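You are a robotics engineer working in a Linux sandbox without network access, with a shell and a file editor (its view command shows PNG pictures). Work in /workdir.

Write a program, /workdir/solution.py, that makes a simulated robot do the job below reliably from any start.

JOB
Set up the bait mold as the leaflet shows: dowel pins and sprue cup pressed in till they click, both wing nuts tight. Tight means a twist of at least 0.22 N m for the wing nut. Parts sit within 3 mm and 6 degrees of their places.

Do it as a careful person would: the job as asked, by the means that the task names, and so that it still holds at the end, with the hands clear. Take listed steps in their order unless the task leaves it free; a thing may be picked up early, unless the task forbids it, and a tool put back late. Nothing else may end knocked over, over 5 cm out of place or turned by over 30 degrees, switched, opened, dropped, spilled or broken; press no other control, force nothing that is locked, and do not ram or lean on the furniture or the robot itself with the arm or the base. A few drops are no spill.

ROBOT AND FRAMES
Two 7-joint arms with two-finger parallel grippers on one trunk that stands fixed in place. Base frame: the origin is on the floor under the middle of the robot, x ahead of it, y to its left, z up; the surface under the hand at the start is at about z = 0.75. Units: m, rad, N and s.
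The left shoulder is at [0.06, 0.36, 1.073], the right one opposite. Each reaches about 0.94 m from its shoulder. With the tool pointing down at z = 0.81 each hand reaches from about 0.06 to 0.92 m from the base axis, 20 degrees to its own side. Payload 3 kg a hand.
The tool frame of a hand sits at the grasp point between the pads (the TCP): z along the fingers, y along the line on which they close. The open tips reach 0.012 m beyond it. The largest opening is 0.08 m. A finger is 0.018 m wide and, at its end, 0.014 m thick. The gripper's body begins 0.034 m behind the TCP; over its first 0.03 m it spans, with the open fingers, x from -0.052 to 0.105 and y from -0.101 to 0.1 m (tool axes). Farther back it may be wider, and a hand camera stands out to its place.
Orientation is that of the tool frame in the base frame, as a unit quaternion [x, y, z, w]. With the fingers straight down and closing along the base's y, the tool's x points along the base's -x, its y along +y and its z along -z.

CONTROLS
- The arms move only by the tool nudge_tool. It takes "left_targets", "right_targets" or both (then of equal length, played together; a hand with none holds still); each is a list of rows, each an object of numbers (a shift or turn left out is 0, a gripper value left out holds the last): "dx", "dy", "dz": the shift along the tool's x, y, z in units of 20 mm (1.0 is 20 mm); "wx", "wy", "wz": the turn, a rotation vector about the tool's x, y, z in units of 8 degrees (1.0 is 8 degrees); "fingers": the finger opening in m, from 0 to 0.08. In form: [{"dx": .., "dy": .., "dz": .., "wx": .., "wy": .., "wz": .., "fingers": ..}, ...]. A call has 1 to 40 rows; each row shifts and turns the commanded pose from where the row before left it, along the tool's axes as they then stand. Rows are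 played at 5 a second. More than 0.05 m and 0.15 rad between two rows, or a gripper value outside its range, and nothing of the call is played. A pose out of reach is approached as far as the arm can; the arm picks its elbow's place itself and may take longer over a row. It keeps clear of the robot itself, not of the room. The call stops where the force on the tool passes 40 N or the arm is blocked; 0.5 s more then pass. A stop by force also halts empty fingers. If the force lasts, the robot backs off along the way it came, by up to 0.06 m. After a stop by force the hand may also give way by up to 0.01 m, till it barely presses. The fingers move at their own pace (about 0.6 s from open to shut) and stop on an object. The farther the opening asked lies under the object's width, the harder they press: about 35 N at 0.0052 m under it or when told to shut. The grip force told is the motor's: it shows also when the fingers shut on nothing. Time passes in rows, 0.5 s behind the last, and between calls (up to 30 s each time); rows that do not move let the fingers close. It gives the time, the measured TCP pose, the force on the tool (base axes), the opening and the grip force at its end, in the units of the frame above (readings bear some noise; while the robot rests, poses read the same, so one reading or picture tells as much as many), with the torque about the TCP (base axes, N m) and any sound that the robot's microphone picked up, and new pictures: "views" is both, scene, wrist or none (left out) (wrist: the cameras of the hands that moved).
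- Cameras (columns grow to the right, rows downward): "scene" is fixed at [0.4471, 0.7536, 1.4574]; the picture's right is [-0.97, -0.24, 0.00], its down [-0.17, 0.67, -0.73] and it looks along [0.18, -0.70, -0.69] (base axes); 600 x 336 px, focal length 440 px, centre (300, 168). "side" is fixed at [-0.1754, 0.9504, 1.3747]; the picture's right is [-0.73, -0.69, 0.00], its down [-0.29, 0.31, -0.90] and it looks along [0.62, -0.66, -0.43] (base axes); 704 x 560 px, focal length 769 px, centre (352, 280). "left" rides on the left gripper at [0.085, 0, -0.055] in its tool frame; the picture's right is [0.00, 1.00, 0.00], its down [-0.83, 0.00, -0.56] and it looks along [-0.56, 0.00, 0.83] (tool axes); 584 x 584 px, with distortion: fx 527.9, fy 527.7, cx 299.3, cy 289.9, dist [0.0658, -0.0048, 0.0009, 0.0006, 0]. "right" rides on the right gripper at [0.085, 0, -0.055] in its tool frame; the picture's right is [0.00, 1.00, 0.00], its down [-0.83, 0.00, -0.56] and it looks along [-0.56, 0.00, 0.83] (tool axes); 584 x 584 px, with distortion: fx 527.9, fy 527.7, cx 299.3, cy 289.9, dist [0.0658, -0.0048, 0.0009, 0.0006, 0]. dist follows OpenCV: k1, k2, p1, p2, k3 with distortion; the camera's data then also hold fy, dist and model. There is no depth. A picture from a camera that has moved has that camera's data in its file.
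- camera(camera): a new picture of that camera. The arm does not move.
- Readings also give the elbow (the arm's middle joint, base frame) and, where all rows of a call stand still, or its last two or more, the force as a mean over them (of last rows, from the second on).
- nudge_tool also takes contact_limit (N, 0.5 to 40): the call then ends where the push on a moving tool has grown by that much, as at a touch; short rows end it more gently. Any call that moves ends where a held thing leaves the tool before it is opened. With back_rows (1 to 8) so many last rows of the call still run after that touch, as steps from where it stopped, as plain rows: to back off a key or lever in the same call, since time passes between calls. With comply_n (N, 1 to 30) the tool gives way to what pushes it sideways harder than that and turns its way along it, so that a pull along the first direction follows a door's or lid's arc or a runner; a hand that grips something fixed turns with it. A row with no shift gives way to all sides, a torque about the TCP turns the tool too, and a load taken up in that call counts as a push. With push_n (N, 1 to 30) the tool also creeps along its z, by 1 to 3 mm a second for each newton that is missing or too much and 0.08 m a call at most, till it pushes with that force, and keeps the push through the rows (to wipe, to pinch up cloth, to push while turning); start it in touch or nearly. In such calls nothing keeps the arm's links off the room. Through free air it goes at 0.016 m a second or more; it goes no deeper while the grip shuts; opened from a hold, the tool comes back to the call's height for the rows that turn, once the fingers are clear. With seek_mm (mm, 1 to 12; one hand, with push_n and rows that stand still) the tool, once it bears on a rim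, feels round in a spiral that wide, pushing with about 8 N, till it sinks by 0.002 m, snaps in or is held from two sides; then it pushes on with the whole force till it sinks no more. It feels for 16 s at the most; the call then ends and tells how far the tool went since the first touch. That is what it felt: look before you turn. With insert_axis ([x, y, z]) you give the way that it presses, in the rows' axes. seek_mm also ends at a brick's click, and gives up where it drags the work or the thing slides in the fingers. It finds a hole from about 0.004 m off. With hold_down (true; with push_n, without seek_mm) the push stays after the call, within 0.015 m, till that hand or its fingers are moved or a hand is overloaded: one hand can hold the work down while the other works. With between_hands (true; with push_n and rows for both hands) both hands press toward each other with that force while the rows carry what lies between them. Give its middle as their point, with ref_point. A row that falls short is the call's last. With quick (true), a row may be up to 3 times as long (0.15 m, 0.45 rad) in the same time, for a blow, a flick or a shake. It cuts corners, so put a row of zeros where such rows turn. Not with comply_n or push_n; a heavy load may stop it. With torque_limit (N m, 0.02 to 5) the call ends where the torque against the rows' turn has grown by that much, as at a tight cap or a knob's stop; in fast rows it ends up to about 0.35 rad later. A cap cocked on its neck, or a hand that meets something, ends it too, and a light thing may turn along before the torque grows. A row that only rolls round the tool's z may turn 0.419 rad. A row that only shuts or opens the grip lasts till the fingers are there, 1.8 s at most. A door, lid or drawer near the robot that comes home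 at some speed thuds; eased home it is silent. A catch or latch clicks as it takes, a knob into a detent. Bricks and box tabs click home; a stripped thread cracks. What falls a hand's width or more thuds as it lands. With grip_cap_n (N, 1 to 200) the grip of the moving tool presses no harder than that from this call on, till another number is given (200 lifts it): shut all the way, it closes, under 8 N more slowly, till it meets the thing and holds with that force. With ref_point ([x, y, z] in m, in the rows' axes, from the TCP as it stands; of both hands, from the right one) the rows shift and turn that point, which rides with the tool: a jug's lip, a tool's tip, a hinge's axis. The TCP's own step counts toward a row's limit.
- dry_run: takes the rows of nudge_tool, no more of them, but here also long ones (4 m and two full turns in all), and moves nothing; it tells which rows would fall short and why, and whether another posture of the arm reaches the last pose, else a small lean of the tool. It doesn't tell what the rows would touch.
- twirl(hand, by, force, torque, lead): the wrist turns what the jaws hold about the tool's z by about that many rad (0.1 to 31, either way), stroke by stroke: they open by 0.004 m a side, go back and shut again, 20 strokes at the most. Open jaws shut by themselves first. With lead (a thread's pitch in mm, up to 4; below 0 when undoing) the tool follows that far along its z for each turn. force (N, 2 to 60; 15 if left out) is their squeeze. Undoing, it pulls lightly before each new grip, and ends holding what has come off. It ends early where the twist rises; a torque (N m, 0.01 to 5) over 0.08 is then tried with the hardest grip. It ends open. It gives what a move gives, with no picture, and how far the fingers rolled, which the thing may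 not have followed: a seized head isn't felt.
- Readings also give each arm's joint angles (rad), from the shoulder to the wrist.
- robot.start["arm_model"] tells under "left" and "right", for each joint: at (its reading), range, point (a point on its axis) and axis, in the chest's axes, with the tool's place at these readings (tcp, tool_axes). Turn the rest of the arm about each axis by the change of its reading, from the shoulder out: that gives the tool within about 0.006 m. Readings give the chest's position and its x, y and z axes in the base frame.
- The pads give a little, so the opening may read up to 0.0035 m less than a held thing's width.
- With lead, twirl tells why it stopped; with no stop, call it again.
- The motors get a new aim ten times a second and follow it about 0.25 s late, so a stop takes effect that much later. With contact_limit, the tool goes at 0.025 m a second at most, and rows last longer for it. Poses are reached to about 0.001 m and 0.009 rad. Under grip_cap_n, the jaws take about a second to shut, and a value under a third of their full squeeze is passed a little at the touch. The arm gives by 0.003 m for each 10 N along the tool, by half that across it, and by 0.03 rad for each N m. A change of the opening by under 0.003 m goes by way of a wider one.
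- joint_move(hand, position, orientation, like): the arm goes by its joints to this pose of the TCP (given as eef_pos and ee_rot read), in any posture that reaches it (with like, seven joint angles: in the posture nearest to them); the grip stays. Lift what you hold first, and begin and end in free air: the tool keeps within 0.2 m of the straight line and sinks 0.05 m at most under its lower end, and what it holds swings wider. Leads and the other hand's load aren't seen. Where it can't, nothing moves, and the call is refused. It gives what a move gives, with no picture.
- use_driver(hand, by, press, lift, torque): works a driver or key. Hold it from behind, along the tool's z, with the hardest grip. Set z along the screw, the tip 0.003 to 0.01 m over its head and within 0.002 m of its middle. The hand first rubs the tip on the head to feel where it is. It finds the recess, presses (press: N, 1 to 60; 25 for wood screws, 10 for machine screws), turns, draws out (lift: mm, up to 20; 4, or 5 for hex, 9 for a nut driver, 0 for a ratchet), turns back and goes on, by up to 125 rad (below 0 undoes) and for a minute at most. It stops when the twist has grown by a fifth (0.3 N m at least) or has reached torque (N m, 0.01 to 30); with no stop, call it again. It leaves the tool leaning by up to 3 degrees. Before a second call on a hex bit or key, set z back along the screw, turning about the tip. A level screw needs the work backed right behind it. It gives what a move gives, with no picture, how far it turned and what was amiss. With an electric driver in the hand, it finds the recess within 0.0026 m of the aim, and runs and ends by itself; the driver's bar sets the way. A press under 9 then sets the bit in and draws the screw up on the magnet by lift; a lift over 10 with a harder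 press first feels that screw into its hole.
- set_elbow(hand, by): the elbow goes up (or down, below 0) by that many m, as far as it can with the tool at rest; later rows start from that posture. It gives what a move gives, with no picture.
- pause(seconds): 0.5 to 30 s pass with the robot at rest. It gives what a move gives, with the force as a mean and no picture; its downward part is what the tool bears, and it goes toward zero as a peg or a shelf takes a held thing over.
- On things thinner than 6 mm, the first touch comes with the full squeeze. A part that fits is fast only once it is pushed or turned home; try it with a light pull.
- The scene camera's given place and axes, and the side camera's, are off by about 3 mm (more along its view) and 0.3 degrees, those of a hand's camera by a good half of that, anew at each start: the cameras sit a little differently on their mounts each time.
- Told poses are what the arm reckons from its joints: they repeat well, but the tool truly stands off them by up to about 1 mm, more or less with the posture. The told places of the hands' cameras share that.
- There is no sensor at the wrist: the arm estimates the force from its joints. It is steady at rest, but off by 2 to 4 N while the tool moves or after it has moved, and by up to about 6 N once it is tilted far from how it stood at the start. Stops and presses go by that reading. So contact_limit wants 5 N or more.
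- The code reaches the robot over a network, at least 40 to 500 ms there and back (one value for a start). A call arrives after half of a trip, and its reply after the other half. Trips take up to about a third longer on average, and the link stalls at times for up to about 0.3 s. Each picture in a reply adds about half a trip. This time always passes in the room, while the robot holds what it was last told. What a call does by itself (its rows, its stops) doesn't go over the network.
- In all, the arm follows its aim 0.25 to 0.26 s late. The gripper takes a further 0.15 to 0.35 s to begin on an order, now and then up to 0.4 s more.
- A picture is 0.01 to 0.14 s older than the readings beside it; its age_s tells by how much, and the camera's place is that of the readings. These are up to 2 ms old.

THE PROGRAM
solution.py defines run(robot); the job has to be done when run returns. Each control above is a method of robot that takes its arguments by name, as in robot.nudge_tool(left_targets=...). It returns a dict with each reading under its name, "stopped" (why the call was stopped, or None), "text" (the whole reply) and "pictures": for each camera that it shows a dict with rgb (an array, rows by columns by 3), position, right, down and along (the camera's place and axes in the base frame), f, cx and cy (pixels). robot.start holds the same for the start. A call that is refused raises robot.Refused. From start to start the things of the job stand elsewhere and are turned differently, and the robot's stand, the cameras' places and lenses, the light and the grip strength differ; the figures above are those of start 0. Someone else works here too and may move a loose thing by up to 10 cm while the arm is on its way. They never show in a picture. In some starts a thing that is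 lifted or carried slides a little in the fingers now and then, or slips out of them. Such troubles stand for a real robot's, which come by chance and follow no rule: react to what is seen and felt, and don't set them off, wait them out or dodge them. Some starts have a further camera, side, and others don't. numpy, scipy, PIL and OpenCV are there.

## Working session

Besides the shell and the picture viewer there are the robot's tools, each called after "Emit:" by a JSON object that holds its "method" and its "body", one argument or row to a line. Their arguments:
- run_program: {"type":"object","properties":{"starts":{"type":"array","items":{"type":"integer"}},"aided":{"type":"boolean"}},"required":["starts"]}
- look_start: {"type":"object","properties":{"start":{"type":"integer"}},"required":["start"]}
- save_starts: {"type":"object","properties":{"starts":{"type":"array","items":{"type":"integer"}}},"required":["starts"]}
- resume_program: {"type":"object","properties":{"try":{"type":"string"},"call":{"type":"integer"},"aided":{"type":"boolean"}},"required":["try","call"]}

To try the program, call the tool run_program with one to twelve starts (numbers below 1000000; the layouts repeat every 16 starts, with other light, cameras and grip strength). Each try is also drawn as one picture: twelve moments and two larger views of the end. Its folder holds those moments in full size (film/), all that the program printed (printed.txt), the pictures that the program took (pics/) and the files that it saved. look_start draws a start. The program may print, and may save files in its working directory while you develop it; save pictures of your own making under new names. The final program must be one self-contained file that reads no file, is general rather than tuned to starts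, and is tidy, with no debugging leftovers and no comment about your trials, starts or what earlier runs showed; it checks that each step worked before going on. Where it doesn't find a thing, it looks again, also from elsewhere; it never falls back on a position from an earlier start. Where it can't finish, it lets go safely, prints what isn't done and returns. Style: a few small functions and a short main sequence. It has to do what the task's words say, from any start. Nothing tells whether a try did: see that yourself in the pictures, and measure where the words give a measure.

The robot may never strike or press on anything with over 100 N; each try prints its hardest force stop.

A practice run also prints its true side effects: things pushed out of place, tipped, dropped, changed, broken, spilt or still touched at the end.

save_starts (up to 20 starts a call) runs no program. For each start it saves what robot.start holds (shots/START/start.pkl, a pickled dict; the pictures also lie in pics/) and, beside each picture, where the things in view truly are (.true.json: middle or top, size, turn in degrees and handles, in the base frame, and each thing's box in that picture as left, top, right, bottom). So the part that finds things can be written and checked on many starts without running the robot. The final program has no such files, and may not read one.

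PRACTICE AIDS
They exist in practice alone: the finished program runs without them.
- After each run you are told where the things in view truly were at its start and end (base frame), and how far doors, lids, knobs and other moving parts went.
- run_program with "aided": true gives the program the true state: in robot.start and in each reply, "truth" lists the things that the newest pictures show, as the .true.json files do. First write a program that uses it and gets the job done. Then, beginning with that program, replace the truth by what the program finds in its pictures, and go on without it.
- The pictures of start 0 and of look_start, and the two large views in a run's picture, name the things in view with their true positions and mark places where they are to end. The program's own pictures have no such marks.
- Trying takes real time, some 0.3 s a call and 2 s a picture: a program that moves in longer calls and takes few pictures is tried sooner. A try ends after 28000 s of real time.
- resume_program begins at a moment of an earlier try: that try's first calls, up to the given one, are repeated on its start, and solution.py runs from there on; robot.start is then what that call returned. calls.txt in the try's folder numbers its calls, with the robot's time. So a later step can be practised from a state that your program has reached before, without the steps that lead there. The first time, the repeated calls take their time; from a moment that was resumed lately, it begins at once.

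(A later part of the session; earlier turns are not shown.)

View /workdir/v/a.png

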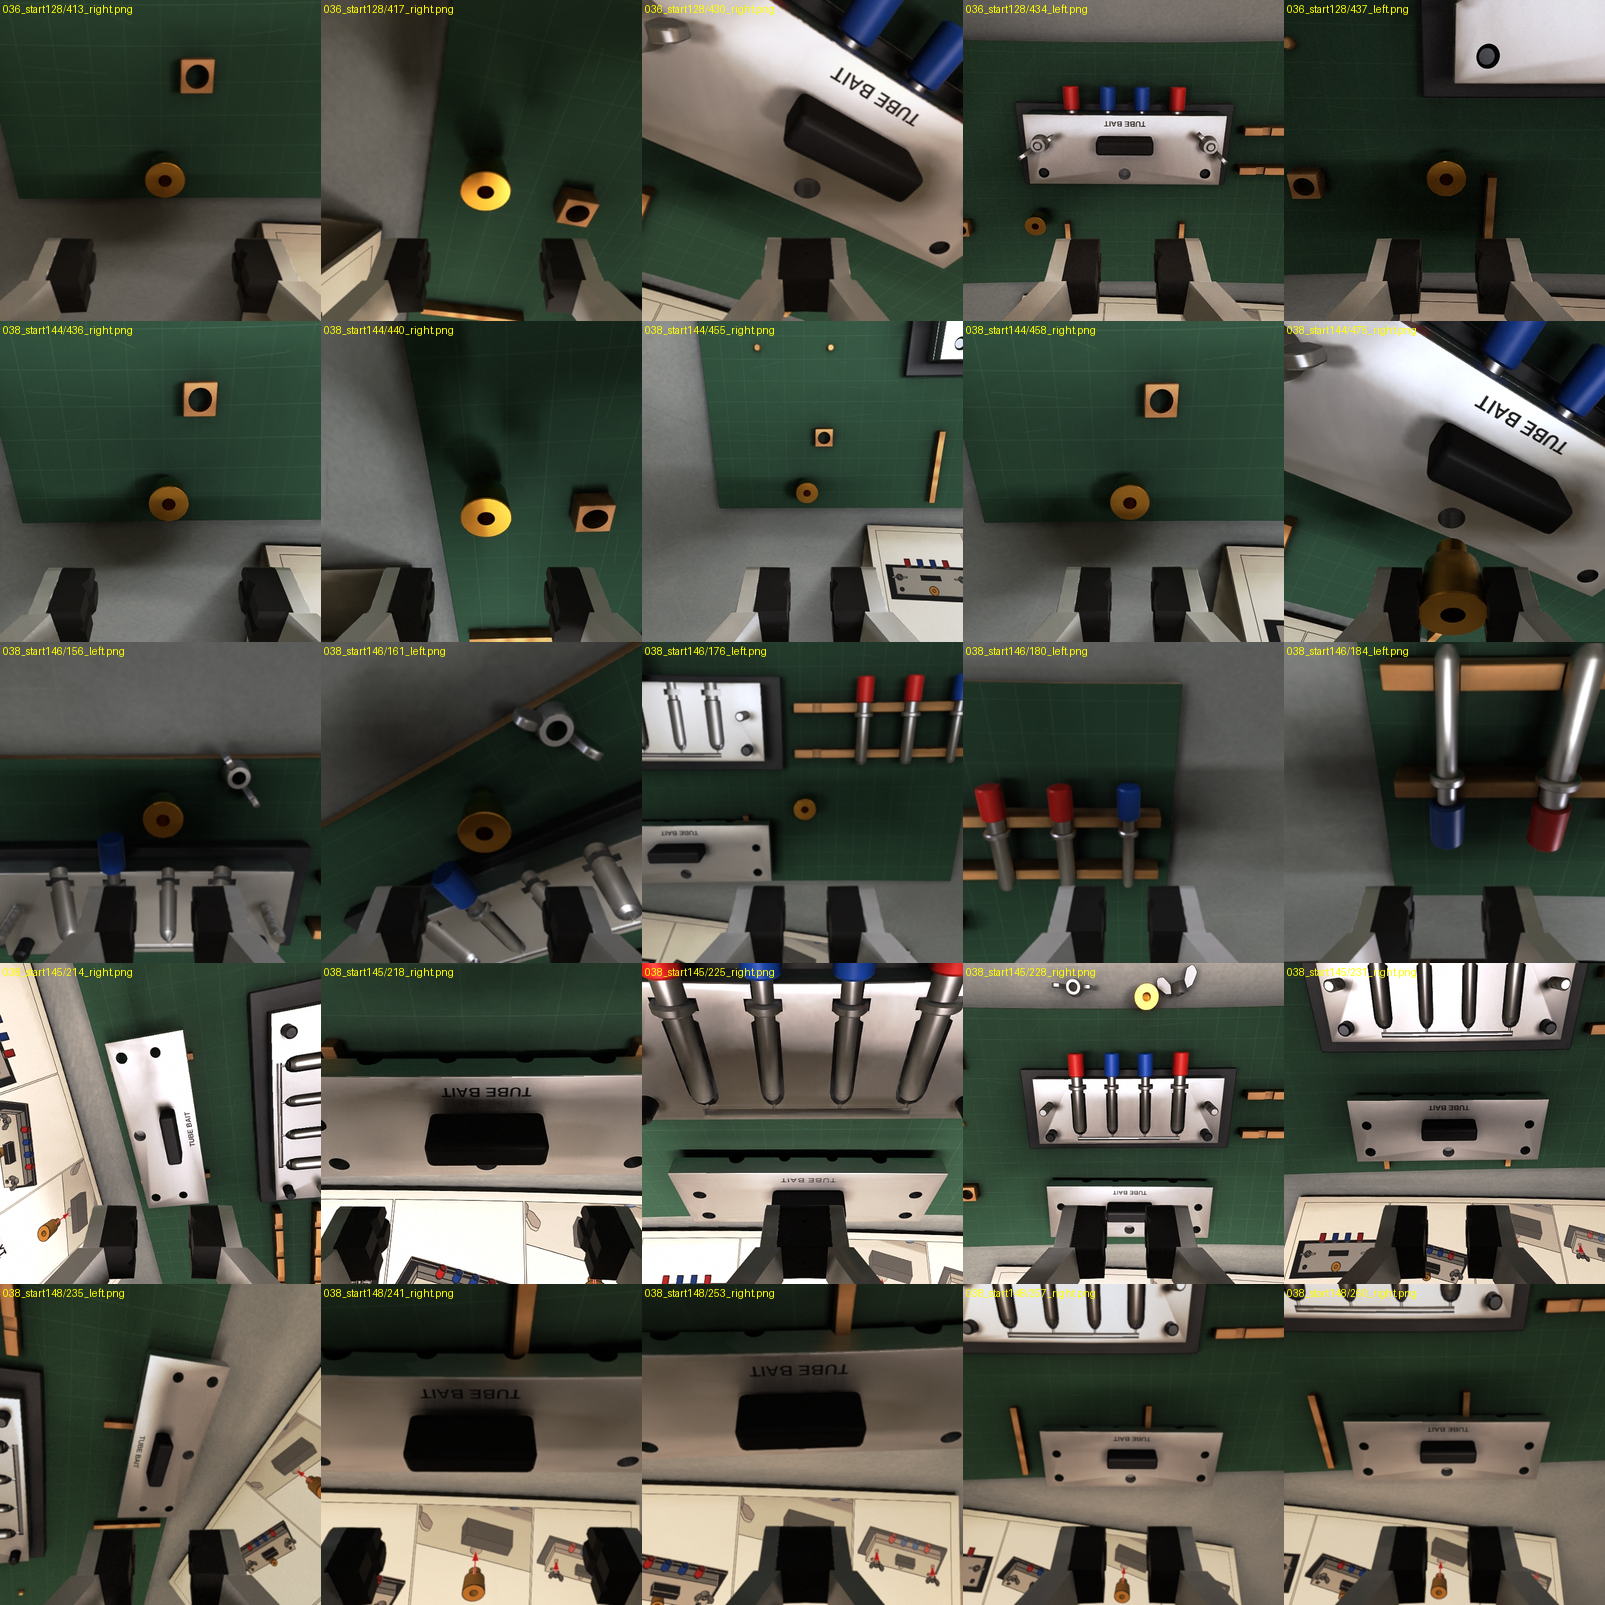

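Emit:
{"method": "run_program", "body": {
  "starts": [147,149,150,151,152,153,154,155],
  "aided": false
}}

```text
start 147: the program ran to its end; ended at 860 s after 416 calls; force stops 0; side effects: none; picture: runs/039_start147/film.png
truly, at the start (base frame, m): thick core rod middle [0.638, 0.234, 0.777], turned -90.0 degrees; thin core rod middle [0.638, 0.278, 0.776], turned -90.0 degrees; thin core rod middle [0.638, 0.146, 0.776], turned -90.0 degrees; thick core rod middle [0.638, 0.19, 0.777], turned -90.0 degrees; mold top middle [0.731, -0.324, 0.777], turned -135.0 degrees; dowel pin middle [0.517, -0.182, 0.762], turned 162.0 degrees; dowel pin middle [0.776, -0.133, 0.772], turned 40.0 degrees; wing nut middle [0.558, -0.299, 0.771], turned 5.0 degrees; wing nut middle [0.846, -0.145, 0.761], turned -86.0 degrees; sprue cup middle [0.529, -0.071, 0.764], turned -105.0 degrees; bait mold middle [0.641, 0.0, 0.786], turned -90.0 degrees; mold work board middle [0.683, 0.0, 0.762], turned -90.0 degrees
truly, at the end (base frame, m): thick core rod middle [0.619, 0.051, 0.786], turned -90.0 degrees; thin core rod middle [0.619, 0.017, 0.786], turned -89.0 degrees; thin core rod middle [0.618, -0.017, 0.786], turned -91.0 degrees; thick core rod middle [0.618, -0.05, 0.786], turned -90.0 degrees; mold top middle [0.639, 0.0, 0.804], turned -90.0 degrees; dowel pin middle [0.662, 0.08, 0.785], turned 175.0 degrees; dowel pin middle [0.661, -0.08, 0.785], turned 47.0 degrees; wing nut middle [0.631, 0.08, 0.811], turned 54.0 degrees; wing nut middle [0.63, -0.08, 0.811], turned -61.0 degrees; sprue cup middle [0.663, 0.0, 0.804], turned -129.0 degrees
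The mold is set up.

start 149: the program ran to its end; ended at 1090 s after 463 calls; force stops 0; side effects: none; picture: runs/039_start149/film.png
truly, at the start (base frame, m): thick core rod middle [0.538, 0.334, 0.777], turned -90.0 degrees; thin core rod middle [0.538, 0.378, 0.776], turned -90.0 degrees; thin core rod middle [0.538, 0.246, 0.776], turned -90.0 degrees; thick core rod middle [0.538, 0.29, 0.777], turned -90.0 degrees; mold top middle [0.687, 0.123, 0.786], turned -84.0 degrees; dowel pin middle [0.609, 0.242, 0.772], turned -118.0 degrees; dowel pin middle [0.424, 0.092, 0.762], turned -24.0 degrees; wing nut middle [0.457, -0.004, 0.771], turned 123.0 degrees; wing nut middle [0.54, -0.236, 0.757], turned -179.0 degrees; sprue cup middle [0.587, -0.131, 0.774], turned 143.0 degrees; bait mold middle [0.541, 0.1, 0.786], turned -90.0 degrees; mold work board middle [0.583, 0.1, 0.762], turned -90.0 degrees; leaflet middle [0.892, 0.218, 0.883], turned -101.0 degrees
truly, at the end (base frame, m): thick core rod middle [0.518, 0.152, 0.786], turned -90.0 degrees; thin core rod middle [0.518, 0.118, 0.786], turned -89.0 degrees; thin core rod middle [0.518, 0.084, 0.786], turned -91.0 degrees; thick core rod middle [0.518, 0.05, 0.786], turned -90.0 degrees; mold top middle [0.538, 0.101, 0.804], turned -90.0 degrees; dowel pin middle [0.561, 0.181, 0.785], turned -149.0 degrees; dowel pin middle [0.56, 0.021, 0.785], turned -10.0 degrees; wing nut middle [0.529, 0.021, 0.811], turned 157.0 degrees; wing nut middle [0.53, 0.181, 0.811], turned 82.0 degrees; sprue cup middle [0.562, 0.101, 0.804], turned 71.0 degrees
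The mold is set up.

start 150: the program ran to its end; ended at 958 s after 444 calls; force stops 0; side effects: none; picture: runs/039_start150/film.png
truly, at the start (base frame, m): thick core rod middle [0.588, 0.334, 0.777], turned -90.0 degrees; thin core rod middle [0.588, 0.378, 0.776], turned -90.0 degrees; thin core rod middle [0.588, 0.246, 0.776], turned -90.0 degrees; thick core rod middle [0.588, 0.29, 0.777], turned -90.0 degrees; mold top middle [0.728, 0.1, 0.786], turned -90.0 degrees; dowel pin middle [0.801, -0.062, 0.762], turned -124.0 degrees; dowel pin middle [0.483, 0.169, 0.762], turned 100.0 degrees; wing nut middle [0.639, -0.114, 0.771], turned -95.0 degrees; wing nut middle [0.445, -0.052, 0.761], turned -43.0 degrees; sprue cup middle [0.455, 0.098, 0.764], turned -177.0 degrees; bait mold middle [0.591, 0.1, 0.786], turned -90.0 degrees; mold work board middle [0.633, 0.1, 0.762], turned -90.0 degrees
truly, at the end (base frame, m): thick core rod middle [0.568, 0.151, 0.786], turned -90.0 degrees; thin core rod middle [0.568, 0.117, 0.786], turned -89.0 degrees; thin core rod middle [0.568, 0.083, 0.786], turned -91.0 degrees; thick core rod middle [0.568, 0.049, 0.786], turned -90.0 degrees; mold top middle [0.588, 0.1, 0.804], turned -90.0 degrees; dowel pin middle [0.611, 0.18, 0.785], turned -108.0 degrees; dowel pin middle [0.611, 0.02, 0.785], turned 56.0 degrees; wing nut middle [0.58, 0.02, 0.811], turned -148.0 degrees; wing nut middle [0.58, 0.18, 0.811], turned -107.0 degrees; sprue cup middle [0.612, 0.1, 0.804], turned 173.0 degrees
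sprue cup: the sprue cup is not where it was
The mold is set up.

start 151: the program ran to its end; ended at 884 s after 407 calls; force stops 0; side effects: none; picture: runs/039_start151/film.png
truly, at the start (base frame, m): thick core rod middle [0.688, 0.184, 0.777], turned -90.0 degrees; thin core rod middle [0.688, 0.228, 0.776], turned -90.0 degrees; thin core rod middle [0.688, 0.096, 0.776], turned -90.0 degrees; thick core rod middle [0.688, 0.14, 0.777], turned -90.0 degrees; mold top middle [0.828, -0.05, 0.786], turned -90.0 degrees; dowel pin middle [0.595, -0.003, 0.772], turned 126.0 degrees; dowel pin middle [0.689, -0.347, 0.772], turned 157.0 degrees; wing nut middle [0.771, -0.273, 0.771], turned -147.0 degrees; wing nut middle [0.829, -0.286, 0.771], turned 42.0 degrees; sprue cup middle [0.864, -0.233, 0.774], turned 4.0 degrees; bait mold middle [0.691, -0.05, 0.786], turned -90.0 degrees; mold work board middle [0.733, -0.05, 0.762], turned -90.0 degrees
truly, at the end (base frame, m): thick core rod middle [0.668, 0.001, 0.786], turned -90.0 degrees; thin core rod middle [0.668, -0.033, 0.786], turned -90.0 degrees; thin core rod middle [0.668, -0.067, 0.786], turned -90.0 degrees; thick core rod middle [0.668, -0.1, 0.786], turned -90.0 degrees; mold top middle [0.687, -0.049, 0.804], turned -90.0 degrees; dowel pin middle [0.71, -0.13, 0.786], turned 75.0 degrees; dowel pin middle [0.711, 0.03, 0.785], turned -161.0 degrees; wing nut middle [0.679, -0.129, 0.811], turned -163.0 degrees; wing nut middle [0.68, 0.031, 0.811], turned 26.0 degrees; sprue cup middle [0.711, -0.049, 0.804], turned 25.0 degrees
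The mold is set up.

start 152: the program ran to its end; ended at 1536 s after 588 calls; force stops 0; side effects: none; picture: runs/039_start152/film.png
truly, at the start (base frame, m): thick core rod middle [0.638, 0.334, 0.777], turned -90.0 degrees; thin core rod middle [0.638, 0.378, 0.776], turned -90.0 degrees; thin core rod middle [0.638, 0.246, 0.776], turned -90.0 degrees; thick core rod middle [0.638, 0.29, 0.777], turned -90.0 degrees; mold top middle [0.743, -0.182, 0.778], turned 11.0 degrees; dowel pin middle [0.842, 0.125, 0.755], turned 94.0 degrees; dowel pin middle [0.738, -0.109, 0.772], turned -34.0 degrees; wing nut middle [0.5, 0.075, 0.761], turned 81.0 degrees; wing nut middle [0.85, -0.056, 0.756], turned -111.0 degrees; sprue cup middle [0.723, -0.003, 0.774], turned -29.0 degrees; bait mold middle [0.641, 0.1, 0.786], turned -90.0 degrees; mold work board middle [0.683, 0.1, 0.762], turned -90.0 degrees
truly, at the end (base frame, m): thick core rod middle [0.619, 0.151, 0.786], turned -89.0 degrees; thin core rod middle [0.618, 0.117, 0.786], turned -89.0 degrees; thin core rod middle [0.618, 0.083, 0.786], turned -89.0 degrees; thick core rod middle [0.618, 0.05, 0.786], turned -90.0 degrees; mold top middle [0.638, 0.1, 0.804], turned -90.0 degrees; dowel pin middle [0.661, 0.18, 0.785], turned -166.0 degrees; dowel pin middle [0.661, 0.02, 0.785], turned 10.0 degrees; wing nut middle [0.63, 0.02, 0.811], turned -27.0 degrees; wing nut middle [0.63, 0.18, 0.811], turned -98.0 degrees; sprue cup middle [0.662, 0.1, 0.804], turned -9.0 degrees
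mold top: the mold top slipped out of the fingers
left wing nut: the wing nut slipped out of the fingers
left wing nut: the wing nut slipped out of the fingers
The mold is set up.

start 153: the program ran to its end; ended at 874 s after 430 calls; force stops 0; side effects: none; picture: runs/039_start153/film.png
truly, at the start (base frame, m): thick core rod middle [0.588, 0.234, 0.777], turned -90.0 degrees; thin core rod middle [0.588, 0.278, 0.776], turned -90.0 degrees; thin core rod middle [0.588, 0.146, 0.776], turned -90.0 degrees; thick core rod middle [0.588, 0.19, 0.777], turned -90.0 degrees; mold top middle [0.728, 0.0, 0.786], turned -90.0 degrees; dowel pin middle [0.457, 0.015, 0.762], turned -63.0 degrees; dowel pin middle [0.589, -0.325, 0.762], turned 112.0 degrees; wing nut middle [0.581, -0.16, 0.771], turned 61.0 degrees; wing nut middle [0.685, -0.3, 0.771], turned -113.0 degrees; sprue cup middle [0.661, -0.146, 0.774], turned 144.0 degrees; bait mold middle [0.591, 0.0, 0.786], turned -90.0 degrees; mold work board middle [0.633, 0.0, 0.762], turned -90.0 degrees; leaflet middle [0.95, 0.084, 0.883], turned -77.0 degrees
truly, at the end (base frame, m): thick core rod middle [0.567, 0.051, 0.786], turned -90.0 degrees; thin core rod middle [0.568, 0.018, 0.786], turned -89.0 degrees; thin core rod middle [0.568, -0.016, 0.786], turned -91.0 degrees; thick core rod middle [0.568, -0.05, 0.786], turned -90.0 degrees; mold top middle [0.588, 0.001, 0.804], turned -90.0 degrees; dowel pin middle [0.611, -0.079, 0.785], turned -91.0 degrees; dowel pin middle [0.611, 0.081, 0.786], turned 143.0 degrees; wing nut middle [0.58, -0.079, 0.811], turned 42.0 degrees; wing nut middle [0.58, 0.081, 0.811], turned -134.0 degrees; sprue cup middle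 [0.612, 0.001, 0.804], turned 89.0 degrees
The mold is set up.

start 154: the program ran to its end; ended at 1152 s after 447 calls; force stops 0; side effects: none; picture: runs/039_start154/film.png
truly, at the start (base frame, m): thick core rod middle [0.688, 0.234, 0.777], turned -90.0 degrees; thin core rod middle [0.688, 0.278, 0.776], turned -90.0 degrees; thin core rod middle [0.688, 0.146, 0.776], turned -90.0 degrees; thick core rod middle [0.688, 0.19, 0.777], turned -90.0 degrees; mold top middle [0.8, 0.11, 0.784], turned 82.0 degrees; dowel pin middle [0.786, -0.281, 0.772], turned 111.0 degrees; dowel pin middle [0.684, -0.231, 0.772], turned -113.0 degrees; wing nut middle [0.542, -0.23, 0.761], turned 127.0 degrees; wing nut middle [0.542, 0.02, 0.761], turned -20.0 degrees; sprue cup middle [0.689, -0.285, 0.774], turned -139.0 degrees; bait mold middle [0.691, 0.0, 0.786], turned -90.0 degrees; mold work board middle [0.733, 0.0, 0.762], turned -90.0 degrees
truly, at the end (base frame, m): thick core rod middle [0.668, 0.05, 0.786], turned -90.0 degrees; thin core rod middle [0.668, 0.017, 0.786], turned -89.0 degrees; thin core rod middle [0.668, -0.017, 0.786], turned -91.0 degrees; thick core rod middle [0.668, -0.051, 0.786], turned -90.0 degrees; mold top middle [0.688, -0.001, 0.804], turned -90.0 degrees; dowel pin middle [0.711, 0.08, 0.785], turned 151.0 degrees; dowel pin middle [0.711, -0.08, 0.785], turned -96.0 degrees; wing nut middle [0.68, 0.08, 0.811], turned -26.0 degrees; wing nut middle [0.68, -0.08, 0.811], turned -150.0 degrees; sprue cup middle [0.712, -0.001, 0.804], turned 145.0 degrees
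left dowel pin: the dowel pin slipped out of the fingers
left wing nut: the wing nut slipped out of the fingers
The mold is set up.

start 155: the program ran to its end; ended at 977 s after 434 calls; force stops 0; side effects: none; picture: runs/039_start155/film.png
truly, at the start (base frame, m): thick core rod middle [0.688, 0.284, 0.777], turned -90.0 degrees; thin core rod middle [0.688, 0.328, 0.776], turned -90.0 degrees; thin core rod middle [0.688, 0.196, 0.776], turned -90.0 degrees; thick core rod middle [0.688, 0.24, 0.777], turned -90.0 degrees; mold top middle [0.838, 0.208, 0.782], turned 80.0 degrees; dowel pin middle [0.887, -0.039, 0.762], turned -137.0 degrees; dowel pin middle [0.565, -0.111, 0.762], turned 125.0 degrees; wing nut middle [0.711, -0.281, 0.761], turned 8.0 degrees; wing nut middle [0.594, 0.027, 0.771], turned 154.0 degrees; sprue cup middle [0.542, -0.057, 0.764], turned 57.0 degrees; bait mold middle [0.691, 0.05, 0.786], turned -90.0 degrees; mold work board middle [0.733, 0.05, 0.762], turned -90.0 degrees
truly, at the end (base frame, m): thick core rod middle [0.667, 0.101, 0.786], turned -90.0 degrees; thin core rod middle [0.668, 0.067, 0.786], turned -89.0 degrees; thin core rod middle [0.668, 0.033, 0.786], turned -91.0 degrees; thick core rod middle [0.669, -0.001, 0.786], turned -90.0 degrees; mold top middle [0.688, 0.051, 0.804], turned -90.0 degrees; dowel pin middle [0.711, 0.13, 0.785], turned 160.0 degrees; dowel pin middle [0.711, -0.03, 0.785], turned 109.0 degrees; wing nut middle [0.68, 0.13, 0.811], turned -81.0 degrees; wing nut middle [0.68, -0.03, 0.811], turned 63.0 degrees; sprue cup middle [0.712, 0.051, 0.804], turned 83.0 degrees
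The mold is set up.
```

View /workdir/runs/039_start152/film.png

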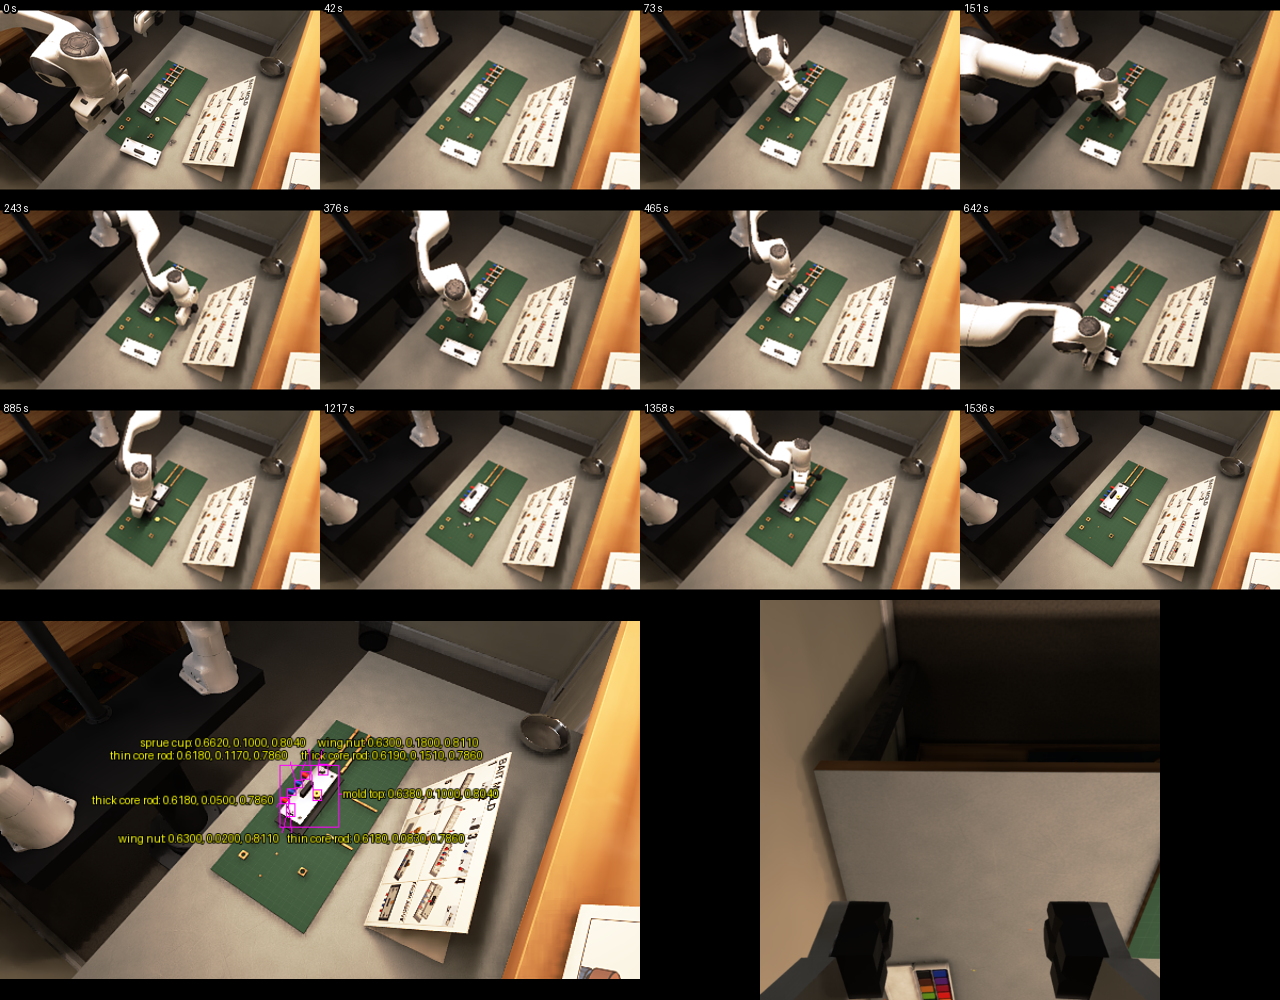

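```bash
cd /workdir; md5sum solution.py runs/038_start140/solution.py runs/039_start155/solution.py; grep -n "open(\|pickle\|truth\|imread\|imwrite\|np.load" solution.py; grep -n "print(" solution.py; grep -c slipped runs/03[89]_*/printed.txt | grep -v ":0"; wc -l solution.py
```

```text
3df2624e03e6f3a0eb1e53d1c51dbef6  solution.py
3df2624e03e6f3a0eb1e53d1c51dbef6  runs/038_start140/solution.py
3df2624e03e6f3a0eb1e53d1c51dbef6  runs/039_start155/solution.py
1609:            print(f"{seat.name}: {trouble}")
1628:            print(f"Stopped: {trouble}")
1630:    print("Not done: " + ", ".join(left_to_do) if left_to_do else "The mold is set up.")
runs/038_start144/printed.txt:1
runs/038_start145/printed.txt:1
runs/038_start146/printed.txt:1
runs/038_start148/printed.txt:2
runs/039_start152/printed.txt:3
runs/039_start154/printed.txt:2
1630 solution.py
```

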